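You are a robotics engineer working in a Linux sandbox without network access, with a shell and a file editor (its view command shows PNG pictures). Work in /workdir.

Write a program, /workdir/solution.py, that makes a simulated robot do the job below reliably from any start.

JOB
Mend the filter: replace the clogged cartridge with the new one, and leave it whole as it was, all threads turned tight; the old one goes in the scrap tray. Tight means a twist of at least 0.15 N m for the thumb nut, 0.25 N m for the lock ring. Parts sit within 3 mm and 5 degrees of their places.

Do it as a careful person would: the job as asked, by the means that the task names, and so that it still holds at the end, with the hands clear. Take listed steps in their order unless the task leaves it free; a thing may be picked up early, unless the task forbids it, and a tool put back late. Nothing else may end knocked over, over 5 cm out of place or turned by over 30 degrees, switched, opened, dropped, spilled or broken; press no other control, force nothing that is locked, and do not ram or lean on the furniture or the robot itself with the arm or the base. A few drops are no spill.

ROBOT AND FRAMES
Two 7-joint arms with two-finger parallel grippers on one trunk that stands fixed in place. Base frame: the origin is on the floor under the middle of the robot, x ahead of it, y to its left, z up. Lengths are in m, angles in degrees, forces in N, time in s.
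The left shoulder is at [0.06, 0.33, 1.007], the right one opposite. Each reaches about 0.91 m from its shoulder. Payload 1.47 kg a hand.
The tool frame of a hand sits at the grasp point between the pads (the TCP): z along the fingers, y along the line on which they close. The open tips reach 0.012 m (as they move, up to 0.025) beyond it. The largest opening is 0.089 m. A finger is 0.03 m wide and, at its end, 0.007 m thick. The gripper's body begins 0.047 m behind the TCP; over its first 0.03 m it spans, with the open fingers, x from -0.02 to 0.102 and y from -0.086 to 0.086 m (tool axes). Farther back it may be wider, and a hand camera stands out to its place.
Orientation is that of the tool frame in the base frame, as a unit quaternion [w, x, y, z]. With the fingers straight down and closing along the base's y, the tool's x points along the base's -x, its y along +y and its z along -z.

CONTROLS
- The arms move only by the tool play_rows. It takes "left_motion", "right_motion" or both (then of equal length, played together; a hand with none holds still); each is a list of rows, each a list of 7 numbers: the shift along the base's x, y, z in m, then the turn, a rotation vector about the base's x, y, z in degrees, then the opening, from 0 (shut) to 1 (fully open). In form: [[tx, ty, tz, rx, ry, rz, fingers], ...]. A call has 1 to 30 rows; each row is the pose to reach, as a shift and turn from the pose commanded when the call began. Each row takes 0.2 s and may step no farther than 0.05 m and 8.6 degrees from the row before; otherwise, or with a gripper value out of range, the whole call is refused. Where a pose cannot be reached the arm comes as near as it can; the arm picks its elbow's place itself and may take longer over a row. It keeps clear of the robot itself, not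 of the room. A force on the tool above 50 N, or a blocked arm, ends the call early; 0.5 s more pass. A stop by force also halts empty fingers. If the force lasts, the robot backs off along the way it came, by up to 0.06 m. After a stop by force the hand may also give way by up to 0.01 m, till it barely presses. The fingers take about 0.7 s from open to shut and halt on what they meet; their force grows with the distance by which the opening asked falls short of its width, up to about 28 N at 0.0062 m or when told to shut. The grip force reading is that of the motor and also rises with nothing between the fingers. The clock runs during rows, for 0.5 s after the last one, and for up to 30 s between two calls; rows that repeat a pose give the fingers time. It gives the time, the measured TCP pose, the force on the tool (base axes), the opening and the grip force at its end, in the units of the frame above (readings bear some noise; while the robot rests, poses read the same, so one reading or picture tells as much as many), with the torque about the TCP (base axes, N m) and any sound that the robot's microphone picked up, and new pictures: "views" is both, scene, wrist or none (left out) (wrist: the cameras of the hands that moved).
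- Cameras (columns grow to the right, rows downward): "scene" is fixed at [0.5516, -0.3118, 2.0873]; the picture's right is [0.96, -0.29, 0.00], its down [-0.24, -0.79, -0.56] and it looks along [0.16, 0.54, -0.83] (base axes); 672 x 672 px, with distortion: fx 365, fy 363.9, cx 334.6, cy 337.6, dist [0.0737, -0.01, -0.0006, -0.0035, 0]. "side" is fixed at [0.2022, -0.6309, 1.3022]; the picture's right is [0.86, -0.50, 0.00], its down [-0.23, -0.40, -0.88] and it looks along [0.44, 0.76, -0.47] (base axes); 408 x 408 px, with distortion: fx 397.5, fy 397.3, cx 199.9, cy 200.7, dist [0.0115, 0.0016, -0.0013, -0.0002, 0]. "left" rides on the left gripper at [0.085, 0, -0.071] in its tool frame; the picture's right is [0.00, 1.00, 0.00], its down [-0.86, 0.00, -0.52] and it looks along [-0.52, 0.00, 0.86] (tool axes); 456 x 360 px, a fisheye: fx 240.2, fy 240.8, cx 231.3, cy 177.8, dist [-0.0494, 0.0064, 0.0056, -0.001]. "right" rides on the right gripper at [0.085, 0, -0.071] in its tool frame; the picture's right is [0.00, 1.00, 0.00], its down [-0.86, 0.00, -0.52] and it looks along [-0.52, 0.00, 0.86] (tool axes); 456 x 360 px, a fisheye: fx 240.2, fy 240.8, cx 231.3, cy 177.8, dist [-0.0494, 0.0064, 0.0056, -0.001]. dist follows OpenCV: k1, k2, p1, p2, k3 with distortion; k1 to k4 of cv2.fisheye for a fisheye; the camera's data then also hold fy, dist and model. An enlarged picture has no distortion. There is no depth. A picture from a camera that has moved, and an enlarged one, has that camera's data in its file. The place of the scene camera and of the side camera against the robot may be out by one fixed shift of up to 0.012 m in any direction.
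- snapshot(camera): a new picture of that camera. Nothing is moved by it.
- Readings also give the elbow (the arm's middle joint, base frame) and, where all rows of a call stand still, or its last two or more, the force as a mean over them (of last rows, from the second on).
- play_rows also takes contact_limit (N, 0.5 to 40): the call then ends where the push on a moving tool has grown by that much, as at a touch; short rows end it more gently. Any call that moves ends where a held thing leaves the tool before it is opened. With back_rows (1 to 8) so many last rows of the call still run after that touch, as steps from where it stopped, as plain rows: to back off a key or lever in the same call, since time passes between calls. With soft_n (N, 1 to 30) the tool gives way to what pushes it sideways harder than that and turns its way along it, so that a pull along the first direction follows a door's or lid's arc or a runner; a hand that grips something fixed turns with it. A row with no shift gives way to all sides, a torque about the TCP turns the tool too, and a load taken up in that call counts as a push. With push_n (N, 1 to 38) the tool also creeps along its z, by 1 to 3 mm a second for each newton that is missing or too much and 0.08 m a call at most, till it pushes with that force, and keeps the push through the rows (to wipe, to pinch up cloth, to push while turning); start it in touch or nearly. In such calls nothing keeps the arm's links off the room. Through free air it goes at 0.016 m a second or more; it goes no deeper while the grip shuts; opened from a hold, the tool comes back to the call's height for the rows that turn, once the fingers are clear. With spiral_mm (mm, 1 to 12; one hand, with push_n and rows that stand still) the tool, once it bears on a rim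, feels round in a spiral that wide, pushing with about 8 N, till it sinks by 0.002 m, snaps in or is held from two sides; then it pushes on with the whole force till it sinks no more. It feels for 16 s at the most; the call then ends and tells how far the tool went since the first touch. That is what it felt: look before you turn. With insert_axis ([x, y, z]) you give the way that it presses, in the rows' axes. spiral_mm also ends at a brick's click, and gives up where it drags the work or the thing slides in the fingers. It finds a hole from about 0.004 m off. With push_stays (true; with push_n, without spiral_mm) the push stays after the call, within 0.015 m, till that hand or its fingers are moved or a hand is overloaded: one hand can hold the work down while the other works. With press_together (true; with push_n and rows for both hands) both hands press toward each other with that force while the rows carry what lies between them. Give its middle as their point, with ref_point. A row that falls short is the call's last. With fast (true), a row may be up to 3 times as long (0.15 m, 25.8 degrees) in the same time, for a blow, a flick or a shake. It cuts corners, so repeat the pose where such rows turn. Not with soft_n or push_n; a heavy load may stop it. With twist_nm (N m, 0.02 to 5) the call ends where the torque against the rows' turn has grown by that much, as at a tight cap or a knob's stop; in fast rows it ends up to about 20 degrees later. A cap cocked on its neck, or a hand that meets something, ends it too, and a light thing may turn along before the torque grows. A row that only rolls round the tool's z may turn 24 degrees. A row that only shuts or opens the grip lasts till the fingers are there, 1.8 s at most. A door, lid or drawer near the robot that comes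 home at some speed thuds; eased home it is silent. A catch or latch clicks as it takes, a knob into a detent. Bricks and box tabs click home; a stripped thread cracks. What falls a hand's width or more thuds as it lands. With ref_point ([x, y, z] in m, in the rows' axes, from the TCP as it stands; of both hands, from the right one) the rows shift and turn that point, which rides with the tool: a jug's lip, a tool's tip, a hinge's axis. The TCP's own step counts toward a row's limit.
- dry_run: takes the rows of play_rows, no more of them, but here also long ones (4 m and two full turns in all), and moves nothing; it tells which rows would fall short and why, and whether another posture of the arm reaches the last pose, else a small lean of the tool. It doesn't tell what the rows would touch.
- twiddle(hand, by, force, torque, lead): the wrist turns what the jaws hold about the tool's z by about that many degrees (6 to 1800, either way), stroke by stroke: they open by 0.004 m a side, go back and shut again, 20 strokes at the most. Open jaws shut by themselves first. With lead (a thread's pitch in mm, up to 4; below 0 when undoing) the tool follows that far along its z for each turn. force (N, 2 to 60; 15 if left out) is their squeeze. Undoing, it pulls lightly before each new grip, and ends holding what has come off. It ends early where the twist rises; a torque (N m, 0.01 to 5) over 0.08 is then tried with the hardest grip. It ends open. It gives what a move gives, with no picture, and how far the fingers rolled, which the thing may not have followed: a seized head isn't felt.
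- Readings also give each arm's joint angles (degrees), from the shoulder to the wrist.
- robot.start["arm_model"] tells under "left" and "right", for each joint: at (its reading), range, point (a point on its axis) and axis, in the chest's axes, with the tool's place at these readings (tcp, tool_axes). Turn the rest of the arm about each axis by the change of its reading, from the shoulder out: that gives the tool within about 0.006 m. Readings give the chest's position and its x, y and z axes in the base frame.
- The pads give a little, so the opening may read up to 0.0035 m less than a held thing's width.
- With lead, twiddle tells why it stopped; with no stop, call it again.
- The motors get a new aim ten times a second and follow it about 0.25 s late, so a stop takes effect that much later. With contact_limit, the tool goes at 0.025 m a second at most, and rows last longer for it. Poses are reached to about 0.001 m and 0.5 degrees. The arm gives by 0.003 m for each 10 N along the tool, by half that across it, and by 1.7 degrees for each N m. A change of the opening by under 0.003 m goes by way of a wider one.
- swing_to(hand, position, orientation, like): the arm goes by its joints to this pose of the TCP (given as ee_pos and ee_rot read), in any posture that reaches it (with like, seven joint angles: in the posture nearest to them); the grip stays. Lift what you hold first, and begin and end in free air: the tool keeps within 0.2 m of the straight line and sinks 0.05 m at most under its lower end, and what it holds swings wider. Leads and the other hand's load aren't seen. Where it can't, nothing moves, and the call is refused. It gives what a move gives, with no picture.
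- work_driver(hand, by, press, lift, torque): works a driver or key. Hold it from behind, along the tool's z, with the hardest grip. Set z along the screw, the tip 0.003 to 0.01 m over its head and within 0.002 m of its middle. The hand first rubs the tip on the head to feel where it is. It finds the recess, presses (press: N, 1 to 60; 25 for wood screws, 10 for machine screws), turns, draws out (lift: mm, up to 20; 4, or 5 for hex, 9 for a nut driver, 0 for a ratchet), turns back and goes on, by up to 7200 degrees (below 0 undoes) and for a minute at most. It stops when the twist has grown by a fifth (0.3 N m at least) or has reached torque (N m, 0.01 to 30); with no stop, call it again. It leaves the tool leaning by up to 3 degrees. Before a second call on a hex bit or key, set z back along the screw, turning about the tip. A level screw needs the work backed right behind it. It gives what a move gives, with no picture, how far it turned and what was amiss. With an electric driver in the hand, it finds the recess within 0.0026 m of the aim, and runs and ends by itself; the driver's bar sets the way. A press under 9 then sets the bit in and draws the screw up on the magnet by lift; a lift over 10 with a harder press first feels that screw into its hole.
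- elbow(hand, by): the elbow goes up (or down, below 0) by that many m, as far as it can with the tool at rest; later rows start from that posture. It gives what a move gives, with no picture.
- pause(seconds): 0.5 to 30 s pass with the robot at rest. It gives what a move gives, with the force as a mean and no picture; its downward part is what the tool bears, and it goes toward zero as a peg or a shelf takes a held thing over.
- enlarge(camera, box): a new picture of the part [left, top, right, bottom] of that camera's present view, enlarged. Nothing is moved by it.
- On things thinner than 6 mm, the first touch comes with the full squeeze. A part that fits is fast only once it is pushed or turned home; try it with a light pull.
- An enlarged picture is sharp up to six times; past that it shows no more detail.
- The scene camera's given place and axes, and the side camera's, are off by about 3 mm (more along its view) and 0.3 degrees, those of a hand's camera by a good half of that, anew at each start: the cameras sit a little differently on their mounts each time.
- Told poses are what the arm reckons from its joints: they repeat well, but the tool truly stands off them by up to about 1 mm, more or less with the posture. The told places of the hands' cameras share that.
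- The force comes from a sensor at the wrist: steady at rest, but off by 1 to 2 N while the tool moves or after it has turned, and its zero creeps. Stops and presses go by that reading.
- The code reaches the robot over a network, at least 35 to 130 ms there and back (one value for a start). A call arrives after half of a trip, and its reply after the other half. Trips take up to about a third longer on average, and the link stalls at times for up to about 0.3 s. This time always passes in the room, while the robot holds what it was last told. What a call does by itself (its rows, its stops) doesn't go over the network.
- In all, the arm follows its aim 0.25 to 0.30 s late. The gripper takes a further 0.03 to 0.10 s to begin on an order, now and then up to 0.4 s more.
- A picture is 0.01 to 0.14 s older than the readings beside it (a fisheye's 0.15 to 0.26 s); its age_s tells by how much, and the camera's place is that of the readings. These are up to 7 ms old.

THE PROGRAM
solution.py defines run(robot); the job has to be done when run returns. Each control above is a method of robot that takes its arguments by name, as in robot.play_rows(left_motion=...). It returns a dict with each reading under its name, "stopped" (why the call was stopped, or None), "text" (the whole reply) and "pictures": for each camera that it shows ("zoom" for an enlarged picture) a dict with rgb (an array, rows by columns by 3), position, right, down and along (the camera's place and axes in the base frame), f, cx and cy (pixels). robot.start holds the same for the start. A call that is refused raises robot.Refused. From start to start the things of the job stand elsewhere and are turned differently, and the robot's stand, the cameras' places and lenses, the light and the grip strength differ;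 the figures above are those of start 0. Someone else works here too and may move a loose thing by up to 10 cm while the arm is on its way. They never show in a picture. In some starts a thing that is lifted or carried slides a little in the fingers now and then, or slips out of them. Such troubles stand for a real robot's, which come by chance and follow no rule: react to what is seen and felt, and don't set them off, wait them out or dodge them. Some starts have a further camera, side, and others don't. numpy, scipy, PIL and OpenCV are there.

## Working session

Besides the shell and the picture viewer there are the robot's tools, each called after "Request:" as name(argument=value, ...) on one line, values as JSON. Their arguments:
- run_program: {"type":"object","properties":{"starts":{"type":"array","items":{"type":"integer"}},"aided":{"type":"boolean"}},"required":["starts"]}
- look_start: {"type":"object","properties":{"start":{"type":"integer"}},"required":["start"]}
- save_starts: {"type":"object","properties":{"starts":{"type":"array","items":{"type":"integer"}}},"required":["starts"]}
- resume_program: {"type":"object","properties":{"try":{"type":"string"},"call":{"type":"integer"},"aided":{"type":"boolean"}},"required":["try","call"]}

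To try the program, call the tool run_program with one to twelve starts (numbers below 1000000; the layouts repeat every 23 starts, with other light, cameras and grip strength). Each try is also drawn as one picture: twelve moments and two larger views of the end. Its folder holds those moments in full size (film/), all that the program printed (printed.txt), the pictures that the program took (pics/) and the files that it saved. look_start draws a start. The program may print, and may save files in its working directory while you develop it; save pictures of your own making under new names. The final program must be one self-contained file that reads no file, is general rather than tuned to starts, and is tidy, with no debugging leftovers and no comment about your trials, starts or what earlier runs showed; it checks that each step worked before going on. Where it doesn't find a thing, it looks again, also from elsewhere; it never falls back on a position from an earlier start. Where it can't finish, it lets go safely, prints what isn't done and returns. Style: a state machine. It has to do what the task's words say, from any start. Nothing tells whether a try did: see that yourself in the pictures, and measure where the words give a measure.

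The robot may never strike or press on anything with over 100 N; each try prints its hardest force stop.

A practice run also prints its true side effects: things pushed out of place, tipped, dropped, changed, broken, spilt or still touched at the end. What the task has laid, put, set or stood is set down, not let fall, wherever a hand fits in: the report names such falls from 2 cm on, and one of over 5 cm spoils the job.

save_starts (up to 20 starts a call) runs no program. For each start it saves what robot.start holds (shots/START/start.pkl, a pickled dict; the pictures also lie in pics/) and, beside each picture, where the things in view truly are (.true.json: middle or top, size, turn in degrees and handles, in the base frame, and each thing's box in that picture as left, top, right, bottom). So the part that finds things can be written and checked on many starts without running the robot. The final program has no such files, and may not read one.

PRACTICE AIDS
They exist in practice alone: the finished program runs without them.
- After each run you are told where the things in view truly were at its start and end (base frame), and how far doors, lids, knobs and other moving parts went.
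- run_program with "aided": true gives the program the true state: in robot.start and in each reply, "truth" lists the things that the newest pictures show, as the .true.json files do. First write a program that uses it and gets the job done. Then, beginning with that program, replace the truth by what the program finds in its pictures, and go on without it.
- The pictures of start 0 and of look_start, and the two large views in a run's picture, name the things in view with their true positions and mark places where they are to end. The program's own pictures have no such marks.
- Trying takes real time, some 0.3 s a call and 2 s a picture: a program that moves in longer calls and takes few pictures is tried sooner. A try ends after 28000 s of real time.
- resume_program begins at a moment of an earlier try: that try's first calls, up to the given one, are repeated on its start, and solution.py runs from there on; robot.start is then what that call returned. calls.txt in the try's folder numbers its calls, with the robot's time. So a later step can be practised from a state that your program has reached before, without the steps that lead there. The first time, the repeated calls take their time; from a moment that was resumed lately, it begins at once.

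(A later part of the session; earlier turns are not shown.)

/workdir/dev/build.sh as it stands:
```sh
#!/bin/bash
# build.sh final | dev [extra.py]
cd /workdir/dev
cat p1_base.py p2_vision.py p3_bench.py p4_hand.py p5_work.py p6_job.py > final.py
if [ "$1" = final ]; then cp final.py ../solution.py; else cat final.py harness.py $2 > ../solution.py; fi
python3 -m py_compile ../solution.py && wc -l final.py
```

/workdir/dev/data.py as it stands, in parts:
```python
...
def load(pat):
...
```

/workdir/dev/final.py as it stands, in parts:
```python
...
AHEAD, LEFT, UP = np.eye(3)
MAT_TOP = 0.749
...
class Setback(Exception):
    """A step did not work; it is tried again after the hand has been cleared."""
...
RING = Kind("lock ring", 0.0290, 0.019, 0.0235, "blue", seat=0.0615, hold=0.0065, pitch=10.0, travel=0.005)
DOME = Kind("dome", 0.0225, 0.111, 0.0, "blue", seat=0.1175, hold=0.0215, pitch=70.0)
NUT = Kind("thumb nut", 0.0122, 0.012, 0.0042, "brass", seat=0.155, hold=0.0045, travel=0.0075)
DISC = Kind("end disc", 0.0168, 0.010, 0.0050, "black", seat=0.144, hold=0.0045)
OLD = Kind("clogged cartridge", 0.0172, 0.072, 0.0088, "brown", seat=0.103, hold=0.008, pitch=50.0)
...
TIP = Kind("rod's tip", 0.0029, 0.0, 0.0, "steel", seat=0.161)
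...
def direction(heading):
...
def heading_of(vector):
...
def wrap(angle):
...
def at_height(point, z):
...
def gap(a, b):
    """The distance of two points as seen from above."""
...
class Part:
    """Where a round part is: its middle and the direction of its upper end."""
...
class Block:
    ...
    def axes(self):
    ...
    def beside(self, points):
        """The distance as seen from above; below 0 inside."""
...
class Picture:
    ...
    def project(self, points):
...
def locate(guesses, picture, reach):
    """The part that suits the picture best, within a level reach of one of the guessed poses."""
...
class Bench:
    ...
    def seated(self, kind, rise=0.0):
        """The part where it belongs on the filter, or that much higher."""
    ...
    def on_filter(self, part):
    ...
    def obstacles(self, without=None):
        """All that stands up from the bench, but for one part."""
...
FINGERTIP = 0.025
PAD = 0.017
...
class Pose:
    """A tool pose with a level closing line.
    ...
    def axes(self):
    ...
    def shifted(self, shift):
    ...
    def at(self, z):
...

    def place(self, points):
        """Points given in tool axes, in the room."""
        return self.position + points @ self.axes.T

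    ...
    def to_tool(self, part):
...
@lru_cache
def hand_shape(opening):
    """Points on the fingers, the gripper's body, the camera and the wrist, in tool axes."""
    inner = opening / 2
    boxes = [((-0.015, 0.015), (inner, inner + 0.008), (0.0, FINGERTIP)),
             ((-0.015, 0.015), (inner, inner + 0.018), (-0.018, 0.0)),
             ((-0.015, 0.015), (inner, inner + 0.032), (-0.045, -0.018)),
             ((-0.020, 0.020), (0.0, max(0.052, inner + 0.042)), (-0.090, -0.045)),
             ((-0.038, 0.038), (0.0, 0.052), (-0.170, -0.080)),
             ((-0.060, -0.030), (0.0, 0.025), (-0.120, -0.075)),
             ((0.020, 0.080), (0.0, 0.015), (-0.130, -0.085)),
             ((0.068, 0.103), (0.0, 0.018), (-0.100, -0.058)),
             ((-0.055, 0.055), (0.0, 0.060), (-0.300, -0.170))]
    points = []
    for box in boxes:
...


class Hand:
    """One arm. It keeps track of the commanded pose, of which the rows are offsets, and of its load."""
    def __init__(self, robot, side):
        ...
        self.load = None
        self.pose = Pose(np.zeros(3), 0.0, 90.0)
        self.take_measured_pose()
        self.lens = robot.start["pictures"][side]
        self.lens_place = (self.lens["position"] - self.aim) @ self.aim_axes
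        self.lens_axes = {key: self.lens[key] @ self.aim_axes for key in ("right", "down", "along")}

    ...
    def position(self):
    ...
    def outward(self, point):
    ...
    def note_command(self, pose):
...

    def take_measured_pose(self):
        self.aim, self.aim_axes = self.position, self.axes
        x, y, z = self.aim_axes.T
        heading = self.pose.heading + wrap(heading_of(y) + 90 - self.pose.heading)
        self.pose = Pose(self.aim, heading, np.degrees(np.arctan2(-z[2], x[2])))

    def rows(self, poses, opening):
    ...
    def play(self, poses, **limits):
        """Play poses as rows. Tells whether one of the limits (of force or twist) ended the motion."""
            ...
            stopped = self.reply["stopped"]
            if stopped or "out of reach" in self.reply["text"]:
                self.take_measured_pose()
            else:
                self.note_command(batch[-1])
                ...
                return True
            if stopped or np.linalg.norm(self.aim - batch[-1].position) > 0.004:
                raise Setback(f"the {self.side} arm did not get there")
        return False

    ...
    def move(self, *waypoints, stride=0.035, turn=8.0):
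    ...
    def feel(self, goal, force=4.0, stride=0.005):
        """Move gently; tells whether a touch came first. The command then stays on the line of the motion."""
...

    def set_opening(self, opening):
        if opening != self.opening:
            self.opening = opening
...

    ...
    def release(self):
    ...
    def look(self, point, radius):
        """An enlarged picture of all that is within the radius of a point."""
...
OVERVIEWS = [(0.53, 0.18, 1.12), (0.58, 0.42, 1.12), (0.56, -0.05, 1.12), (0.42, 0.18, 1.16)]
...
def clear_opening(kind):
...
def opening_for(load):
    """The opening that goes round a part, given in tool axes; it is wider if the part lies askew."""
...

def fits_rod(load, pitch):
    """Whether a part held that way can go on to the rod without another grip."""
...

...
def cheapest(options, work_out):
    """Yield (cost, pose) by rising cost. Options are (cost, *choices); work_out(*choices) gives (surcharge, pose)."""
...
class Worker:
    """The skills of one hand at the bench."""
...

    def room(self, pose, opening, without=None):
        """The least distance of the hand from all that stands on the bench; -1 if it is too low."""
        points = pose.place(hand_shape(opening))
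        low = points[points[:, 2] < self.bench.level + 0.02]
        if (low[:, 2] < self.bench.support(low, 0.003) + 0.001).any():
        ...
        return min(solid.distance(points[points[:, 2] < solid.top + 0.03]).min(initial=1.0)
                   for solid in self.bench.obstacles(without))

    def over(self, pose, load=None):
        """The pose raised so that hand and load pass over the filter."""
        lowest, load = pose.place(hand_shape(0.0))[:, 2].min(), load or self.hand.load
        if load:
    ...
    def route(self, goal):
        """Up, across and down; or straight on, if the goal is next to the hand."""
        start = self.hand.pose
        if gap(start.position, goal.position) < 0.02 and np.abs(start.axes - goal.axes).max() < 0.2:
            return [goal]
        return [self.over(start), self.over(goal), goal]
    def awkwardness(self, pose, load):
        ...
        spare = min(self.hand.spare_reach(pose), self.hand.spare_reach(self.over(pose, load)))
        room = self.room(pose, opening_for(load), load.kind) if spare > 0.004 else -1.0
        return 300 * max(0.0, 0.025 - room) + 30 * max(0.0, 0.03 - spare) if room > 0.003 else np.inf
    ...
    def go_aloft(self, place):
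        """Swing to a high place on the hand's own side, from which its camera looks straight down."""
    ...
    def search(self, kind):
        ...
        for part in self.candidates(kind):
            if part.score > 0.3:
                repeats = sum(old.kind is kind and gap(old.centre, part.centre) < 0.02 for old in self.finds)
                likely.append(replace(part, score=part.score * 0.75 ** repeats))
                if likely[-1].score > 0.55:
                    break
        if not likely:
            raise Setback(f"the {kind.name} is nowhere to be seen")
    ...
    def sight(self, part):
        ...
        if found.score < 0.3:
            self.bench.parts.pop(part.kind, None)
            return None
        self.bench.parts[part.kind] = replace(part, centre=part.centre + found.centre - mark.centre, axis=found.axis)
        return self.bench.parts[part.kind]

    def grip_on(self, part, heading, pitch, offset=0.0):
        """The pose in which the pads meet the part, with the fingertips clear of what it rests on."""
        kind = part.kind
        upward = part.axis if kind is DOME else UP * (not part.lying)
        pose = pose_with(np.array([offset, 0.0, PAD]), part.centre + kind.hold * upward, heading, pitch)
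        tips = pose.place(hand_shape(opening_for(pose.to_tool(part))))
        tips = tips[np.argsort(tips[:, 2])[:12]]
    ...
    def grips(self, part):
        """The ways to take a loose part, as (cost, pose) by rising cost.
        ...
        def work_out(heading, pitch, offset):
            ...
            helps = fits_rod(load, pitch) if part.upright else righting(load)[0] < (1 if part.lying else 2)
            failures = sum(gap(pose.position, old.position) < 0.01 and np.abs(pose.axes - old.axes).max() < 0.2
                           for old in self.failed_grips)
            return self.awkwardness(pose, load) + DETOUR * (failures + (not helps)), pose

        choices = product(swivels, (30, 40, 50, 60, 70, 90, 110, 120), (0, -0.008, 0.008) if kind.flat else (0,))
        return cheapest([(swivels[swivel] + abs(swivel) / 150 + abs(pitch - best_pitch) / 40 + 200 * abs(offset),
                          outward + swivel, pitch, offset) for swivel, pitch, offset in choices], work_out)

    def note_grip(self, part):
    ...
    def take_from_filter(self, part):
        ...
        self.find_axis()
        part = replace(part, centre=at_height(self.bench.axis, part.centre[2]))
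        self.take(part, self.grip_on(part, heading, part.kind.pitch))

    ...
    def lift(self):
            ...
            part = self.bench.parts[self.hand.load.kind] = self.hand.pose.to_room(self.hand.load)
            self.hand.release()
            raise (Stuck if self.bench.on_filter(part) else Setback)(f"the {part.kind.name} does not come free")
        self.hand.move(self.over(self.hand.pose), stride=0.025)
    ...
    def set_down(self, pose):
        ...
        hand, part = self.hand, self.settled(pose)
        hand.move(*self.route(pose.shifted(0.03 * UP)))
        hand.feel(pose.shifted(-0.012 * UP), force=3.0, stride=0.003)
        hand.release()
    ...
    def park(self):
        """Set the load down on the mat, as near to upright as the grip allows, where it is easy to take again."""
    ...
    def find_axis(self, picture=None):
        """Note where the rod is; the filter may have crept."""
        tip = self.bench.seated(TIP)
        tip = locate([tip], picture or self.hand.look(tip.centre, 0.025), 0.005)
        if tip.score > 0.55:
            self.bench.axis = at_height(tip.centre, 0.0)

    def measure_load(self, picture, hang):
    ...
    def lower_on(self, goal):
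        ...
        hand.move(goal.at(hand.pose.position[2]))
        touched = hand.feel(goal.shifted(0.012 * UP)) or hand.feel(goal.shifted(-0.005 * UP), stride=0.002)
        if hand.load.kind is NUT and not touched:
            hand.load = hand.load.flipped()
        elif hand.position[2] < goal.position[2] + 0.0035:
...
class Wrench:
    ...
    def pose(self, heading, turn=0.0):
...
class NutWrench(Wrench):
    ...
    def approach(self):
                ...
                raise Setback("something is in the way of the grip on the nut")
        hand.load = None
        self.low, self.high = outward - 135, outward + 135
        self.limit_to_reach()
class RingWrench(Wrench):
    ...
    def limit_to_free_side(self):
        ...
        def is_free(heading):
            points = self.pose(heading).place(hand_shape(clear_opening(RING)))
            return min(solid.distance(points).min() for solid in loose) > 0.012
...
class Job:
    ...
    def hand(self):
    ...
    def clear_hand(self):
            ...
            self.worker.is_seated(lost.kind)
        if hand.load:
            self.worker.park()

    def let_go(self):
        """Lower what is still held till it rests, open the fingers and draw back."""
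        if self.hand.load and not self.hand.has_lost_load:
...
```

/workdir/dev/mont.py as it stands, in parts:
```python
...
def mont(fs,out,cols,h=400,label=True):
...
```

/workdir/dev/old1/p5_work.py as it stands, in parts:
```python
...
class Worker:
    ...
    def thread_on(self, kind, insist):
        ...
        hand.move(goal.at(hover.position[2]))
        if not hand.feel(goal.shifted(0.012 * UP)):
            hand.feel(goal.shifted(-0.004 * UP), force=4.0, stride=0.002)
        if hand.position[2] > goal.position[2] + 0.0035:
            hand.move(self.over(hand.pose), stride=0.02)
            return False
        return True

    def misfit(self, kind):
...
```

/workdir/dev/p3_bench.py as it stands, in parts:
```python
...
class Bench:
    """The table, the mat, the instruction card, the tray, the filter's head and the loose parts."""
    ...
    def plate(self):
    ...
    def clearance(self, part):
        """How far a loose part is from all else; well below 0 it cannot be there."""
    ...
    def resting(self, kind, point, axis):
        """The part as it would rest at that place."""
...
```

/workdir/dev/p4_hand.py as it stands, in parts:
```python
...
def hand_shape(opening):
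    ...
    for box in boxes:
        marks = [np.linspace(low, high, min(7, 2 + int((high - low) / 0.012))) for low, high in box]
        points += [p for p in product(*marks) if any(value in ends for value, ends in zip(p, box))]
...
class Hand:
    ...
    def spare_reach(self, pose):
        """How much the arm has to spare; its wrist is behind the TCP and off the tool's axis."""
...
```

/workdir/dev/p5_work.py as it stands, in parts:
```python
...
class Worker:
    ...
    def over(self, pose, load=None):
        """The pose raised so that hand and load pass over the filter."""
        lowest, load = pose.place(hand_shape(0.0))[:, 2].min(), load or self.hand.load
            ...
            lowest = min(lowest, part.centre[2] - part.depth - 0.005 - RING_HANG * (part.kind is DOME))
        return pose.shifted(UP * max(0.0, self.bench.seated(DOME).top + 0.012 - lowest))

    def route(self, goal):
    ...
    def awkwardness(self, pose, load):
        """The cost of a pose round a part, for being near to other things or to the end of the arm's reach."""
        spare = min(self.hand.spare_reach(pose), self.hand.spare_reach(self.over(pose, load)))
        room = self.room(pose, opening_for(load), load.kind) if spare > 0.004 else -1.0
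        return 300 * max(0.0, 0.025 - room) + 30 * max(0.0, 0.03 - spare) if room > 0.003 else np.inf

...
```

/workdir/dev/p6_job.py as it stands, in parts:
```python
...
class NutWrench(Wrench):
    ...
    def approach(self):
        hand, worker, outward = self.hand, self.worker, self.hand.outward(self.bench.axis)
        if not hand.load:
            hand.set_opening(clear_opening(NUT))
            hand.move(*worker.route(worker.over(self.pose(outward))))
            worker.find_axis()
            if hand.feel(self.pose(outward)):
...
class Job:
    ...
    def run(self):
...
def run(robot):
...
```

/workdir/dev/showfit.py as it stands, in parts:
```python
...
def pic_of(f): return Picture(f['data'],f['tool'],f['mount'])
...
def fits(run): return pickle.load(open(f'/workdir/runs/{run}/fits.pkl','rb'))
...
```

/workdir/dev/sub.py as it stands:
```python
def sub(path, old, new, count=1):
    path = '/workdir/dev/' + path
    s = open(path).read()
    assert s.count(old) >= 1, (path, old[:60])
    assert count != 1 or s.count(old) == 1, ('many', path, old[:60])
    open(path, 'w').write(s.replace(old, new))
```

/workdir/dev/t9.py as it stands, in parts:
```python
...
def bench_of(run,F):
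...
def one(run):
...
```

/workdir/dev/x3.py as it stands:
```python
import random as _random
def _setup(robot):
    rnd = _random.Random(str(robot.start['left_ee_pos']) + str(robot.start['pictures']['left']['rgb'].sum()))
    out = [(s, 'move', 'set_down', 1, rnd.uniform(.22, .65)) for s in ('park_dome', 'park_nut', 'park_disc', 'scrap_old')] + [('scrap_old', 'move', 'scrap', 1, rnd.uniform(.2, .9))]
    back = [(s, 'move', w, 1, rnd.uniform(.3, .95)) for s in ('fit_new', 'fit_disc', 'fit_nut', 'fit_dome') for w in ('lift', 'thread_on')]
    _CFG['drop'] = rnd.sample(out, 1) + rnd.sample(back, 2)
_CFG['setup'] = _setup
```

```bash
cd /workdir
cat > /tmp/ed2.py <<'EOF'
from sub import sub
# heading after a stop
sub('p4_hand.py', '''        self.pose = Pose(np.zeros(3), 0.0, 90.0)
        self.take_measured_pose()
''', '''        self.take_measured_pose(0.0)
''')
sub('p4_hand.py', '''    def take_measured_pose(self):
        self.aim, self.aim_axes = self.position, self.axes
        x, y, z = self.aim_axes.T
        heading = self.pose.heading + wrap(heading_of(y) + 90 - self.pose.heading)
        self.pose = Pose(self.aim, heading, np.degrees(np.arctan2(-z[2], x[2])))
''', '''    def take_measured_pose(self, heading):
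        """Go on from where the hand is. Its heading is counted to within half a turn of the given one."""
        self.aim, self.aim_axes = self.position, self.axes
        x, y, z = self.aim_axes.T
        self.pose = Pose(self.aim, heading + wrap(heading_of(y) + 90 - heading), np.degrees(np.arctan2(-z[2], x[2])))
''')
sub('p4_hand.py', '''            if stopped or "out of reach" in self.reply["text"]:
                self.take_measured_pose()
''', '''            if stopped or "out of reach" in self.reply["text"]:
                self.take_measured_pose((self.pose.heading + batch[-1].heading) / 2)
''')
sub('p4_hand.py', '''            if stopped or np.linalg.norm(self.aim - batch[-1].position) > 0.004:
''', '''            if stopped or not self.pose.is_near(batch[-1], 0.004, 5):
''')
sub('p4_hand.py', '''            self.take_measured_pose()
            raise Setback(f"the {self.side} arm did not get there")

    def snapshot''', '''            self.take_measured_pose(pose.heading)
            raise Setback(f"the {self.side} arm did not get there")

    def snapshot''')
sub('p4_hand.py', '''    def place(self, points):
''', '''    def is_near(self, other, distance, angle):
        return (np.linalg.norm(self.position - other.position) < distance
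                and np.hypot(self.heading - other.heading, self.pitch - other.pitch) < angle)

    def place(self, points):
''')
sub('p4_hand.py', '''    def set_opening(self, opening):
''', '''    def wiggle(self):
        """Push down lightly, feeling round in a spiral, till the load sinks no more."""
        self.note_command(self.pose)
        self.play([self.pose] * 2, push_n=4.0, spiral_mm=3.0, insert_axis=[0.0, 0.0, -1.0])
        self.take_measured_pose(self.pose.heading)

    def set_opening(self, opening):
''')
sub('p4_hand.py', '''def hand_shape(opening):
    """Points on the fingers, the gripper's body, the camera and the wrist, in tool axes."""
    inner = opening / 2
    boxes = [((-0.015, 0.015), (inner, inner + 0.008), (0.0, FINGERTIP)),
             ((-0.015, 0.015), (inner, inner + 0.018), (-0.018, 0.0)),
             ((-0.015, 0.015), (inner, inner + 0.032), (-0.045, -0.018)),
             ((-0.020, 0.020), (0.0, max(0.052, inner + 0.042)), (-0.090, -0.045)),
''', '''def hand_shape(least=0.0, most=0.0):
    """Points on the fingers as they go between two openings, on the gripper's body, the camera and the wrist."""
    inner, outer = least / 2, most / 2
    boxes = [((-0.015, 0.015), (inner, outer + 0.008), (0.0, FINGERTIP)),
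             ((-0.015, 0.015), (inner, outer + 0.018), (-0.018, 0.0)),
             ((-0.015, 0.015), (inner, outer + 0.032), (-0.045, -0.018)),
             ((-0.020, 0.020), (0.0, max(0.052, outer + 0.042)), (-0.090, -0.045)),
''')
sub('p5_work.py', '''def fits_rod(''', '''def hand_round(load):
    """The hand's shape, in tool axes, as it opens or shuts round a part."""
    return hand_shape(2 * load.kind.radius, opening_for(load))


def fits_rod(''')
sub('p5_work.py', '''    def room(self, pose, opening, without=None):
        """The least distance of the hand from all that stands on the bench; -1 if it is too low."""
        points = pose.place(hand_shape(opening))
''', '''    def room(self, pose, load):
        """The least distance of the hand round a part from all else on the bench; -1 if it is too low."""
        points = pose.place(hand_round(load))
''')
sub('p5_work.py', "for solid in self.bench.obstacles(without))", "for solid in self.bench.obstacles(load.kind))")
sub('p5_work.py', "pose.place(hand_shape(0.0))", "pose.place(hand_shape())", 2)
sub('p5_work.py', "self.room(pose, opening_for(load), load.kind) if", "self.room(pose, load) if")
sub('p5_work.py', "pose.place(hand_shape(opening_for(pose.to_tool(part))))", "pose.place(hand_round(pose.to_tool(part)))")
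sub('p6_job.py', "self.pose(heading).place(hand_shape(clear_opening(RING)))", "self.pose(heading).place(hand_shape(2 * RING.radius, clear_opening(RING)))")
sub('p5_work.py', '''        if gap(start.position, goal.position) < 0.02 and np.abs(start.axes - goal.axes).max() < 0.2:
''', '''        if start.at(goal.position[2]).is_near(goal, 0.02, 12):
''')
# search
sub('p5_work.py', '''            if part.score > 0.3:
                repeats = sum(old.kind is kind and gap(old.centre, part.centre) < 0.02 for old in self.finds)
                likely.append(replace(part, score=part.score * 0.75 ** repeats))
                if likely[-1].score > 0.55:
                    break
''', '''            part.score *= 0.8 ** sum(old.kind is kind and gap(old.centre, part.centre) < 0.02 for old in self.finds)
            likely += [part] * bool(part.score > 0.3)
            if part.score > 0.55:
                break
''')
sub('p5_work.py', '''        self.bench.parts.pop(part.kind, None)

    def take(self''', '''        self.bench.parts.pop(part.kind, None)
        self.failed_grips, self.finds = [], []

    def take(self''')
# grips
sub('p5_work.py', '''    def grip_on(self, part, heading, pitch, offset=0.0):
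        """The pose in which the pads meet the part, with the fingertips clear of what it rests on."""''',
'''    def grip_on(self, part, heading, pitch, offset=(0.0, 0.0)):
        """The pose in which the pads meet the part, that far off their middle, clear of what it rests on."""''')
sub('p5_work.py', "np.array([offset, 0.0, PAD])", "np.array([*offset, PAD])")
sub('p5_work.py', '''            failures = sum(gap(pose.position, old.position) < 0.01 and np.abs(pose.axes - old.axes).max() < 0.2
                           for old in self.failed_grips)
''', '''            failures = sum(pose.is_near(old, 0.01, 12) for old in self.failed_grips)
''')
sub('p5_work.py', '''        choices = product(swivels, (30, 40, 50, 60, 70, 90, 110, 120), (0, -0.008, 0.008) if kind.flat else (0,))
        return cheapest([(swivels[swivel] + abs(swivel) / 150 + abs(pitch - best_pitch) / 40 + 200 * abs(offset),
                          outward + swivel, pitch, offset) for swivel, pitch, offset in choices], work_out)
''', '''        offsets = product((0, -0.008, 0.008) if kind.flat else (0,),
                          (0, -0.006, 0.006, -0.012, 0.012) if part.lying else (0, -0.006, 0.006))
        return cheapest([(swivels[swivel] + abs(swivel) / 150 + abs(pitch - best_pitch) / 40
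                          + np.abs(offset) @ (200, 500), outward + swivel, pitch, offset) for swivel, pitch, offset
                         in product(swivels, (30, 40, 50, 60, 70, 90, 110, 120), offsets)], work_out)
''')
sub('p5_work.py', '''        part = replace(part, centre=at_height(self.bench.axis, part.centre[2]))
        self.take(part''', '''        part = self.bench.parts[part.kind]
        self.take(part''')
sub('p5_work.py', '''        hand.move(*self.route(pose.shifted(0.03 * UP)))
''', '''        hand.move(*self.route(pose.shifted((0.02 + part.kind.length / 4) * UP)))
''')
sub('p5_work.py', '''        """Note where the rod is; the filter may have crept."""
        tip = self.bench.seated(TIP)
        tip = locate([tip], picture or self.hand.look(tip.centre, 0.025), 0.005)
        if tip.score > 0.55:
            self.bench.axis = at_height(tip.centre, 0.0)
''', '''        """Note where the rod is, as the filter may have crept. The nut or disc on top leads to the rod's tip."""
        bench = self.bench
        tip, reach = bench.seated(TIP), 0.012
        picture = picture or self.hand.look(tip.centre, 0.03)
        stack = [part for part in bench.parts.values() if bench.on_filter(part)]
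        for top in sorted((part for part in stack if part.kind.flat), key=lambda part: -part.top)[:1]:
            tip.centre, reach = at_height(locate([top], picture, reach).centre, tip.centre[2]), 0.0016
        tip = locate([tip], picture, reach)
        if tip.score > 0.55:
            bench.axis = at_height(tip.centre, 0.0)
            bench.parts.update({part.kind: replace(part, centre=bench.axis + part.centre * UP) for part in stack})
''')
sub('p5_work.py', '''        touched = hand.feel(goal.shifted(0.012 * UP)) or hand.feel(goal.shifted(-0.005 * UP), stride=0.002)
        if hand.load.kind is NUT and not touched:
''', '''        if not hand.feel(goal.shifted(0.012 * UP)):
            hand.feel(goal.shifted(-0.005 * UP), stride=0.002)
        for _ in range(2):
            if hand.position[2] > goal.position[2] + 0.002:
                hand.wiggle()
        if hand.load.kind is NUT and hand.position[2] < goal.position[2] - 0.0035:
''')
sub('p6_job.py', '''        hand.load = None
        self.low, self.high = outward - 135''', '''        hand.release()
        self.low, self.high = outward - 135''')
sub('p6_job.py', '''        if hand.load:
            self.worker.park()

    def let_go''', '''        if hand.load:
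            self.worker.park()
        self.worker.go_aloft(OVERVIEWS[0])

    def let_go''')
EOF
PYTHONPATH=dev python3 /tmp/ed2.py && dev/build.sh dev x3.py && awk 'length>120' dev/final.py; grep -n "hand_shape\|take_measured_pose" dev/final.py; cat dev/t9.py | head -40
```

```text
1720 final.py
649:def hand_shape(least=0.0, most=0.0):
678:        self.take_measured_pose(0.0)
713:    def take_measured_pose(self, heading):
752:                self.take_measured_pose((self.pose.heading + batch[-1].heading) / 2)
790:        self.take_measured_pose(self.pose.heading)
814:            self.take_measured_pose(pose.heading)
872:    return hand_shape(2 * load.kind.radius, opening_for(load))
923:        lowest, load = pose.place(hand_shape())[:, 2].min(), load or self.hand.load
1122:        return pose.shifted(UP * max(0.0, floor + 0.0012 - pose.place(hand_shape())[:, 2].min()))
1409:            points = self.pose(heading).place(hand_shape(2 * RING.radius, clear_opening(RING)))
# recognise on saved search pictures
import sys,glob,re; sys.path.insert(0,'/workdir/dev')
from showfit import *
from multiprocessing import Pool
import json
def loadpic(path):
    d=json.load(open(path[:-4]+'.json')); d={k:np.array(v) if isinstance(v,list) else v for k,v in d.items()}; d['rgb']=cv2.imread(path)[...,::-1].copy(); return Picture(d,np.eye(3),np.zeros(6))
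NAMES={'dome':'filter dome'}
def bench_of(run,F):
    first=[p for p in sorted(glob.glob(f'/workdir/runs/{run}/pics/*_left.png')) if not p.split('/')[-1].startswith('000')][0]
    pic=loadpic(first); B=Bench(pic); B.axis=at_height(F[0]['found'][0],0); B.find_plate(pic); return B
def one(run):
    F=fits(run); B=bench_of(run,F); w=Worker(None); w.bench=B; out=[]; seen=set()
    for i,f in enumerate(F):
        if len(f['guesses'])<5: continue
        kind=KINDS[f['guesses'][0][0]]; pic=pic_of(f); place=pic.behind(f['guesses'][0][1],B.level)
        key=(kind.name,*np.round(place[:2]/0.015))
        if key in seen: continue
        seen.add(key)
        B.parts={}
        for k in (DOME,NUT,DISC,OLD,NEW):
            t=f['truth'].get(NAMES.get(k.name,k.name))
            if t and t['tilt']<5 and k is not kind: B.parts[k]=Part(k,np.array(t['centre']),UP)
        p=w.recognise(kind,pic,place); t=f['truth'].get(NAMES.get(kind.name,kind.name)); c=np.array(t['centre'])
        out.append((gap(c,pic.behind(place,c[2]))<0.06 and c[2]>.7, run[-7:],i,kind.name,round(p.score,2),round(1000*np.linalg.norm(p.centre-c)),t['tilt'],int(p.lying)))
    return out
if __name__=='__main__':
    R=sum(Pool(8).map(one,[x.split('/')[-1] for x in sorted(glob.glob('/workdir/runs/'+sys.argv[1]))]),[])
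    for near in (True,False):
        print('TRUE' if near else 'FALSE')
        for k in KINDS:
            L=sorted([r for r in R if r[0]==near and r[3]==k],key=lambda r:r[4])
            if L: print(' ',k,' '.join(f"{r[4]}"+(f"/{r[5]}mm" if near else '')+('L' if r[7] else '')+(f"[{r[1][-2:]}#{r[2]}]" if (near and (r[4]<.45 or r[5]>5)) or (not near and r[4]>.25) else '') for r in L if near or r[4]>0), '' if near else f'({len(L)})')
```

```bash
cd /workdir && cat > /tmp/ed3.py <<'EOF'
from sub import sub
sub('p6_job.py', '''        if not hand.load:
            hand.set_opening(clear_opening(NUT))
''', '''        if not hand.load:
            self.bench.parts[NUT] = self.part()
            hand.set_opening(clear_opening(NUT))
''')
EOF
PYTHONPATH=dev python3 /tmp/ed3.py && dev/build.sh dev x3.py && cat > dev/t10.py <<'EOF'
# guided find_axis on saved pictures
import sys,glob; sys.path.insert(0,'/workdir/dev')
from showfit import *
from multiprocessing import Pool
def one(run):
    F=fits(run); out=[]
    for i,f in enumerate(F):
        if f['guesses'][0][0]!="rod's tip" or f['reach']<0.004 or 'filter head' not in f['truth']: continue
        B=Bench.__new__(Bench); g=f['guesses'][0][1]; B.level=g[2]-TIP.seat; B.axis=at_height(g,0); head=np.array(f['truth']['filter head']['centre'])
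        B.parts={}
        for k in (NUT,DISC):
            t=f['truth'].get(k.name)
            if t and gap(t['centre'],head)<0.004 and t['centre'][2]<.92: B.parts[k]=B.seated(k,t['centre'][2]-MAT_TOP-k.seat)
        rng=np.random.default_rng(i); off=at_height(rng.uniform(-.006,.006,2),0); B.axis=B.axis+off
        for p in B.parts.values(): p.centre=p.centre+off
        start=B.axis.copy(); w=Worker(None); w.bench=B; w.find_axis(pic_of(f))
        out.append((run[-7:],i,'+'.join(k.name[-4:] for k in B.parts),round(1000*gap(B.axis,head),1),round(1000*gap(f['found'][0],head),1),round(1000*gap(B.axis,f['found'][0]),1),bool((B.axis==start).all())))
    return out
if __name__=='__main__':
    R=sum(Pool(2).map(one,[x.split('/')[-1] for x in sorted(glob.glob('/workdir/runs/01[89]_*'))]),[])
    print(len(R))
    for r in R:
        if r[5]>0.3: print(r)
EOF
time python3 dev/t10.py
```

```text
1721 final.py
192
('start66', 72, 'disc', np.float64(1.7), np.float64(5.4), np.float64(6.1), False)
('start69', 12, ' nut+disc', np.float64(1.0), np.float64(2.5), np.float64(2.0), False)
('start70', 19, ' nut+disc', np.float64(2.9), np.float64(5.0), np.float64(3.3), False)
real	0m9.886s
user	0m15.452s
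sys	0m2.519s
```

```bash
cd /workdir && cat > dev/t11.py <<'EOF'
# planner coverage for dropped parts
import sys,glob,time; sys.path.insert(0,'/workdir/dev')
from t9 import *
def mock(run):
    F=fits(run); B=bench_of(run,F); h=Hand.__new__(Hand); h.shoulder=np.array([.06,.33,1.007]); h.load=None
    w=Worker(h); w.bench=B; return w,B
def best(w,part):
    t=time.time(); r=next(w.grips(part),None)
    return (None if r is None else (round(r[0],1),round(wrap(r[1].heading)),r[1].pitch,(r[1].to_tool(part).centre[:2]*1000).round().tolist())),round(time.time()-t,1)
if __name__=='__main__':
    w,B=mock('019_start62'); print(best(w,Part(OLD,np.array([.701,.024,.769]),direction(79))))
    w,B=mock('019_start67'); print(best(w,Part(NUT,np.array([.642,.068,.759]),UP)))
    w,B=mock('019_start60'); print(best(w,Part(NUT,np.array([.629,-.0227,.761]),direction(151))))
    rng=np.random.default_rng(0)
    for kind in (NUT,DISC,NEW,DOME):
        for lying in (0,1):
            n=ok=0; T=0; bad=[]
            while n<25:
                w,B=mock(rng.choice(['019_start62','019_start67','019_start60','019_start65'])) if n%5==0 else (w,B)
                p=B.axis+rng.uniform(.03,.2)*direction(rng.uniform(0,360))
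                part=B.resting(kind,p,direction(rng.uniform(0,360)) if lying else UP)
                if B.clearance(part)<0: continue
                r,t=best(w,part); n+=1; ok+=r is not None; T=max(T,t)
                if r is None: bad.append((round(1000*B.clearance(part)),round(gap(p,w.hand.shoulder),2)))
            print(kind.name,lying,ok,'/',n,'max t',T,bad)
EOF
time python3 dev/t11.py 2>&1 | sed 's/np.float64//g'
```

```text
(None, 0.2)
(None, 1.4)
(((20.5), -179, 110, [2.0, 12.0]), 0.7)
thumb nut 0 19 / 25 max t 1.5 [(35, (0.65)), (5, (0.61)), (42, (0.71)), (27, (0.58)), (4, (0.78)), (23, (0.67))]
thumb nut 1 20 / 25 max t 0.8 [(10, (0.68)), (40, (0.81)), (37, (0.81)), (41, (0.65)), (9, (0.63))]
end disc 0 21 / 25 max t 1.1 [(30, (0.72)), (8, (0.67)), (17, (0.53)), (17, (0.57))]
end disc 1 19 / 25 max t 0.9 [(13, (0.64)), (12, (0.76)), (44, (0.76)), (6, (0.83)), (21, (0.75)), (16, (0.61))]
new cartridge 0 25 / 25 max t 0.5 []
new cartridge 1 25 / 25 max t 0.2 []
dome 0 24 / 25 max t 0.4 [(18, (0.74))]
dome 1 21 / 25 max t 0.2 [(0, (0.78)), (12, (0.74)), (3, (0.76)), (8, (0.72))]
real	0m52.401s
user	0m49.937s
sys	0m2.939s
```

```bash
cd /workdir && cat > dev/t12.py <<'EOF'
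import sys; sys.path.insert(0,'/workdir/dev')
from t11 import *
def one(a):
    run,kind,lying=a; kind=KINDS[kind]; w,B=mock(run); rng=np.random.default_rng(1); out=[]
    while len(out)<30:
        p=B.axis+rng.uniform(.03,.2)*direction(rng.uniform(0,360))
        if rng.random()<.25: p=B.tray.centre+rng.uniform(0,.1)*direction(rng.uniform(0,360))
        part=B.resting(kind,p,direction(rng.uniform(0,360)) if lying else UP)
        if B.clearance(part)<0 or -0.003<B.plate.beside(p)<kind.radius or -0.003<B.mat.beside(p)<kind.radius: continue
        r,t=best(w,part)
        out.append(None if r else f"{kind.name[-4:]}{lying} r={1000*gap(p,B.axis):.0f} bearing={wrap(heading_of(p-B.axis)-w.hand.outward(B.axis)):.0f} clear={1000*B.clearance(part):.0f} plate={1000*B.plate.beside(p):.0f} tray={1000*B.tray.beside(p):.0f} far={gap(p,w.hand.shoulder):.2f} ax={wrap(heading_of(part.axis)-w.hand.outward(p)):.0f}")
    return out
if __name__=='__main__':
    R=sum(Pool(2).map(one,[(r,k,l) for r in ('019_start62','019_start67') for k in ('thumb nut','end disc') for l in (0,1)]),[])
    print(len(R),sum(r is None for r in R)); print(*[r for r in R if r],sep='\n')
EOF
time python3 dev/t12.py
```

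```text
240 211
 nut0 r=57 bearing=-14 clear=16 plate=-9 tray=284 far=0.64 ax=-2
 nut0 r=77 bearing=-1 clear=35 plate=15 tray=298 far=0.66 ax=-3
 nut0 r=74 bearing=23 clear=32 plate=19 tray=328 far=0.65 ax=-6
 nut1 r=57 bearing=-14 clear=13 plate=-9 tray=284 far=0.64 ax=40
disc0 r=325 bearing=-85 clear=4 plate=234 tray=-26 far=0.69 ax=24
disc0 r=57 bearing=-14 clear=12 plate=-9 tray=284 far=0.64 ax=-2
disc0 r=74 bearing=23 clear=28 plate=19 tray=328 far=0.65 ax=-6
disc0 r=55 bearing=-16 clear=10 plate=-12 tray=283 far=0.64 ax=-2
disc1 r=57 bearing=-14 clear=9 plate=-9 tray=284 far=0.64 ax=40
disc1 r=373 bearing=-74 clear=17 plate=290 tray=35 far=0.78 ax=133
 nut0 r=57 bearing=-7 clear=16 plate=-5 tray=133 far=0.72 ax=5
 nut0 r=55 bearing=-61 clear=14 plate=-5 tray=85 far=0.69 ax=8
 nut0 r=74 bearing=31 clear=9 plate=-13 tray=177 far=0.73 ax=1
 nut0 r=55 bearing=-8 clear=14 plate=-6 tray=131 far=0.72 ax=5
 nut0 r=96 bearing=-5 clear=55 plate=28 tray=144 far=0.76 ax=5
 nut1 r=57 bearing=-7 clear=13 plate=-5 tray=133 far=0.72 ax=47
 nut1 r=139 bearing=-49 clear=51 plate=80 tray=65 far=0.76 ax=106
 nut1 r=55 bearing=-61 clear=8 plate=-5 tray=85 far=0.69 ax=-68
 nut1 r=178 bearing=-72 clear=10 plate=92 tray=26 far=0.74 ax=127
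disc0 r=57 bearing=-7 clear=12 plate=-5 tray=133 far=0.72 ax=5
disc0 r=55 bearing=-61 clear=9 plate=-5 tray=85 far=0.69 ax=8
disc0 r=74 bearing=31 clear=4 plate=-13 tray=177 far=0.73 ax=1
disc0 r=55 bearing=-8 clear=10 plate=-6 tray=131 far=0.72 ax=5
disc0 r=96 bearing=-5 clear=51 plate=28 tray=144 far=0.76 ax=5
disc0 r=75 bearing=-50 clear=29 plate=17 tray=82 far=0.71 ax=9
disc1 r=57 bearing=-7 clear=9 plate=-5 tray=133 far=0.72 ax=47
disc1 r=139 bearing=-49 clear=46 plate=80 tray=65 far=0.76 ax=106
disc1 r=55 bearing=-61 clear=4 plate=-5 tray=85 far=0.69 ax=-68
disc1 r=178 bearing=-72 clear=6 plate=92 tray=26 far=0.74 ax=127
real	0m54.785s
user	1m46.396s
sys	0m0.748s
```

```bash
cd /workdir && cat > dev/t13.py <<'EOF'
import sys,glob,json; sys.path.insert(0,'/workdir/dev')
from t9 import *
F=fits('019_start66'); ims=[]
for i,w in ((72,.0232),(71,.0232)):
    f=F[i]; pic=pic_of(f); R=f['tool']; tcp=f['data']['position']-R@np.array([.085,0,-.071])
    im=cv2.resize(pic.rgb[...,::-1].astype(np.uint8),None,fx=1,fy=1); im=np.clip(255*(im/255.)**.45,0,255).astype(np.uint8).copy()
    for x,col in ((.015,(0,255,0)),):
        for z in np.arange(.025,-.0451,-.005):
            for t in (0,.005,.01,.015,.02,.025,.03):
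                u,v=pic.project(tcp+R@np.array([x,w/2+t,z])); cv2.circle(im,(int(u),int(v)),1,(0,0,255) if abs(z)<1e-6 else col,-1)
    ims.append(im); print(im.shape)
mont(ims,'/workdir/v/a.jpg',2,560)
EOF
python3 dev/t13.py
```

```text
(456, 456, 3)
(456, 456, 3)
```

View /workdir/v/a.jpg

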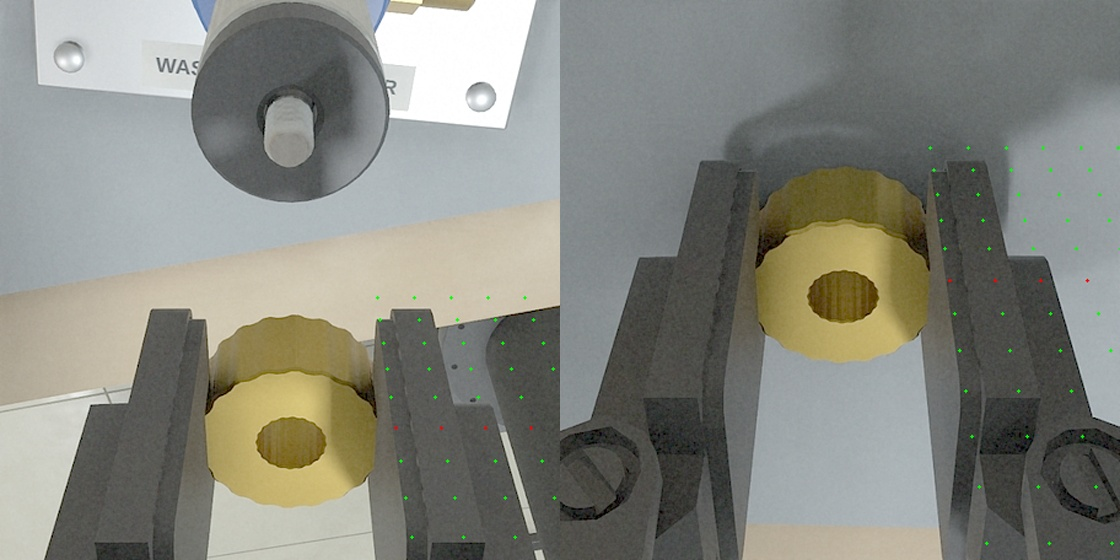

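```bash
cd /workdir && cat > /tmp/ed4.py <<'EOF'
from sub import sub
sub('p4_hand.py', '''    boxes = [((-0.015, 0.015), (inner, outer + 0.008), (0.0, FINGERTIP)),
             ((-0.015, 0.015), (inner, outer + 0.018), (-0.018, 0.0)),
             ((-0.015, 0.015), (inner, outer + 0.032), (-0.045, -0.018)),
''', '''    boxes = [((-0.015, 0.015), (inner, outer + 0.007), (0.004, FINGERTIP)),
             ((-0.015, 0.015), (inner, outer + 0.013), (-0.018, 0.004)),
             ((-0.015, 0.015), (inner, outer + 0.032), (-0.045, -0.018)),
''')
EOF
PYTHONPATH=dev python3 /tmp/ed4.py && dev/build.sh dev x3.py && cat > /tmp/t.py <<'EOF'
import sys; sys.path.insert(0,'/workdir/dev')
from t11 import *
w,B=mock('019_start62'); print(best(w,Part(OLD,np.array([.701,.024,.769]),direction(79))), B.tray)
part=Part(OLD,np.array([.701,.024,.769]),direction(79)); print(B.clearance(part))
for hd in (79,-101):
  for pitch in (50,70,90):
    for oy in (0,-.006,.006,-.012,.012):
        p=w.grip_on(part,hd,pitch,(0,oy)); l=p.to_tool(part); print(hd,pitch,oy,round(w.room(p,l),4),round(w.hand.spare_reach(p),3),round(p.position[2],4),end=' | ')
    print()
w,B=mock('019_start67'); print(best(w,Part(NUT,np.array([.642,.068,.759]),UP)), B.tray)
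EOF
python3 /tmp/t.py | sed 's/np.float64//g'
```

```text
1721 final.py
(None, 0.3) Block(centre=array([0.68 , 0.005, 0.764]), half=array([0.065, 0.055, 0.015]), heading=90.0)
-0.012538578604115898
79 50 0 -0.0029 -0.049 0.7833 | 79 50 -0.006 -0.0027 -0.054 0.7833 | 79 50 0.006 -0.0027 -0.044 0.7833 | 79 50 -0.012 -0.0024 -0.06 0.7833 | 79 50 0.012 0.0028 -0.039 0.7833 | 
79 70 0 -0.0028 -0.014 0.785 | 79 70 -0.006 -0.0026 -0.02 0.785 | 79 70 0.006 -0.0027 -0.008 0.785 | 79 70 -0.012 -0.0025 -0.025 0.785 | 79 70 0.012 0.0023 -0.003 0.785 | 
79 90 0 -0.0025 0.014 0.786 | 79 90 -0.006 -0.0021 0.008 0.786 | 79 90 0.006 -0.0023 0.02 0.786 | 79 90 -0.012 -0.0025 0.003 0.786 | 79 90 0.012 0.003 0.026 0.786 | 
-101 50 0 -0.0023 0.036 0.7833 | -101 50 -0.006 -0.0027 0.042 0.7833 | -101 50 0.006 -0.0028 0.03 0.7833 | -101 50 -0.012 -0.0027 0.048 0.7833 | -101 50 0.012 -0.0028 0.024 0.7833 | 
-101 70 0 -0.0025 0.032 0.785 | -101 70 -0.006 -0.0029 0.038 0.785 | -101 70 0.006 -0.0026 0.026 0.785 | -101 70 -0.012 -0.0029 0.044 0.785 | -101 70 0.012 -0.0028 0.02 0.785 | 
-101 90 0 -0.0025 0.014 0.786 | -101 90 -0.006 -0.0023 0.02 0.786 | -101 90 0.006 -0.0021 0.008 0.786 | -101 90 -0.012 0.003 0.026 0.786 | -101 90 0.012 -0.0025 0.003 0.786 | 
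(None, 1.5) Block(centre=array([0.67352741, 0.09773979, 0.764     ]), half=array([0.06408004, 0.05500934, 0.015     ]), heading=69.44395446777344)
```

```bash
cd /workdir && cat > /tmp/ed5.py <<'EOF'
from sub import sub
sub('p4_hand.py', "min(7, 2 + int((high - low) / 0.012))", "min(7, 2 + int((high - low) / 0.007))")
sub('p5_work.py', "if room > 0.003 else np.inf", "if room > 0.001 else np.inf")
EOF
PYTHONPATH=dev python3 /tmp/ed5.py && dev/build.sh dev x3.py && python3 /tmp/t.py | sed 's/np.float64//g' | sed -n '1p;$p' | cut -c1-80; time python3 dev/t12.py | head -1; cat > /tmp/t2.py <<'EOF'
import sys; sys.path.insert(0,'/workdir/dev')
from t11 import *
print(len(hand_shape()))
w,B=mock('019_start60'); part=Part(NUT,np.array([.629,-.0227,.761]),direction(151))
for c,p in islice(w.grips(part),4): print(round(c,1),round(p.heading),p.pitch,(p.to_tool(part).centre*1000).round(),round(w.room(p,p.to_tool(part)),4))
EOF
python3 /tmp/t2.py
```

```text
1721 final.py
(None, 0.4) Block(centre=array([0.68 , 0.005, 0.764]), half=array([0.065, 0.055,
(((10.6), 66, 90, [0.0, -6.0]), 2.0) Block(centre=array([0.67352741, 0.09773979,
240 220
2732
20.5 -179 110 [ 2. 12. 23.] 0.0053
21.0 -179 120 [ 4. 12. 24.] 0.0035
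22.2 -179 120 [10. 12. 20.] 0.0049
22.3 -179 110 [ 9. 12. 20.] 0.0048
real	1m10.907s
user	2m16.700s
sys	0m0.794s
```

```bash
cd /workdir && cat > /tmp/ed6.py <<'EOF'
from sub import sub
sub('p5_work.py', '''        """The pose raised so that hand and load pass over the filter."""''', '''        """The pose raised so that hand and load pass over the filter, and drawn in if it then is out of reach."""''')
sub('p5_work.py', '''        return pose.shifted(UP * max(0.0, self.bench.seated(DOME).top + 0.012 - lowest))
''', '''        raised = pose.shifted(UP * max(0.0, self.bench.seated(DOME).top + 0.012 - lowest))
        return raised.shifted(min(0.0, self.hand.spare_reach(raised) - 0.003) * direction(self.hand.outward(pose.position)))
''')
sub('p5_work.py', '''        return raised.shifted(min(0.0, self.hand.spare_reach(raised) - 0.003) * direction(self.hand.outward(pose.position)))
''', '''        shortfall = max(0.0, 0.003 - self.hand.spare_reach(raised))
        return raised.shifted(-1.1 * shortfall * direction(self.hand.outward(pose.position)))
''')
sub('p5_work.py', '''        spare = min(self.hand.spare_reach(pose), self.hand.spare_reach(self.over(pose, load)))
        room = self.room(pose, load) if spare > 0.004 else -1.0
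''', '''        room = self.room(pose, load) if self.hand.spare_reach(pose) > 0.004 else -1.0
        spare = self.hand.spare_reach(self.over(pose, load))
''')
EOF
PYTHONPATH=dev python3 /tmp/ed6.py && dev/build.sh dev x3.py && python3 /tmp/t.py | sed 's/np.float64//g' | sed -n '1p;$p' | cut -c1-80; time python3 dev/t12.py | head -1
```

```text
1723 final.py
(((19.5), -101, 90, [-0.0, -12.0]), 0.4) Block(centre=array([0.68 , 0.005, 0.764
(((10.6), 66, 90, [0.0, -6.0]), 2.2) Block(centre=array([0.67352741, 0.09773979,
240 224
real	1m13.271s
user	2m20.563s
sys	0m0.779s
```

```bash
cd /workdir && sed -i 's/rnd.uniform(.3, .95)/rnd.uniform(.3, .95 if w == "lift" else .75)/' dev/x3.py && dev/build.sh dev x3.py && awk 'length>120' dev/final.py; cp -r dev /tmp/dev_023
```

```text
1723 final.py
```

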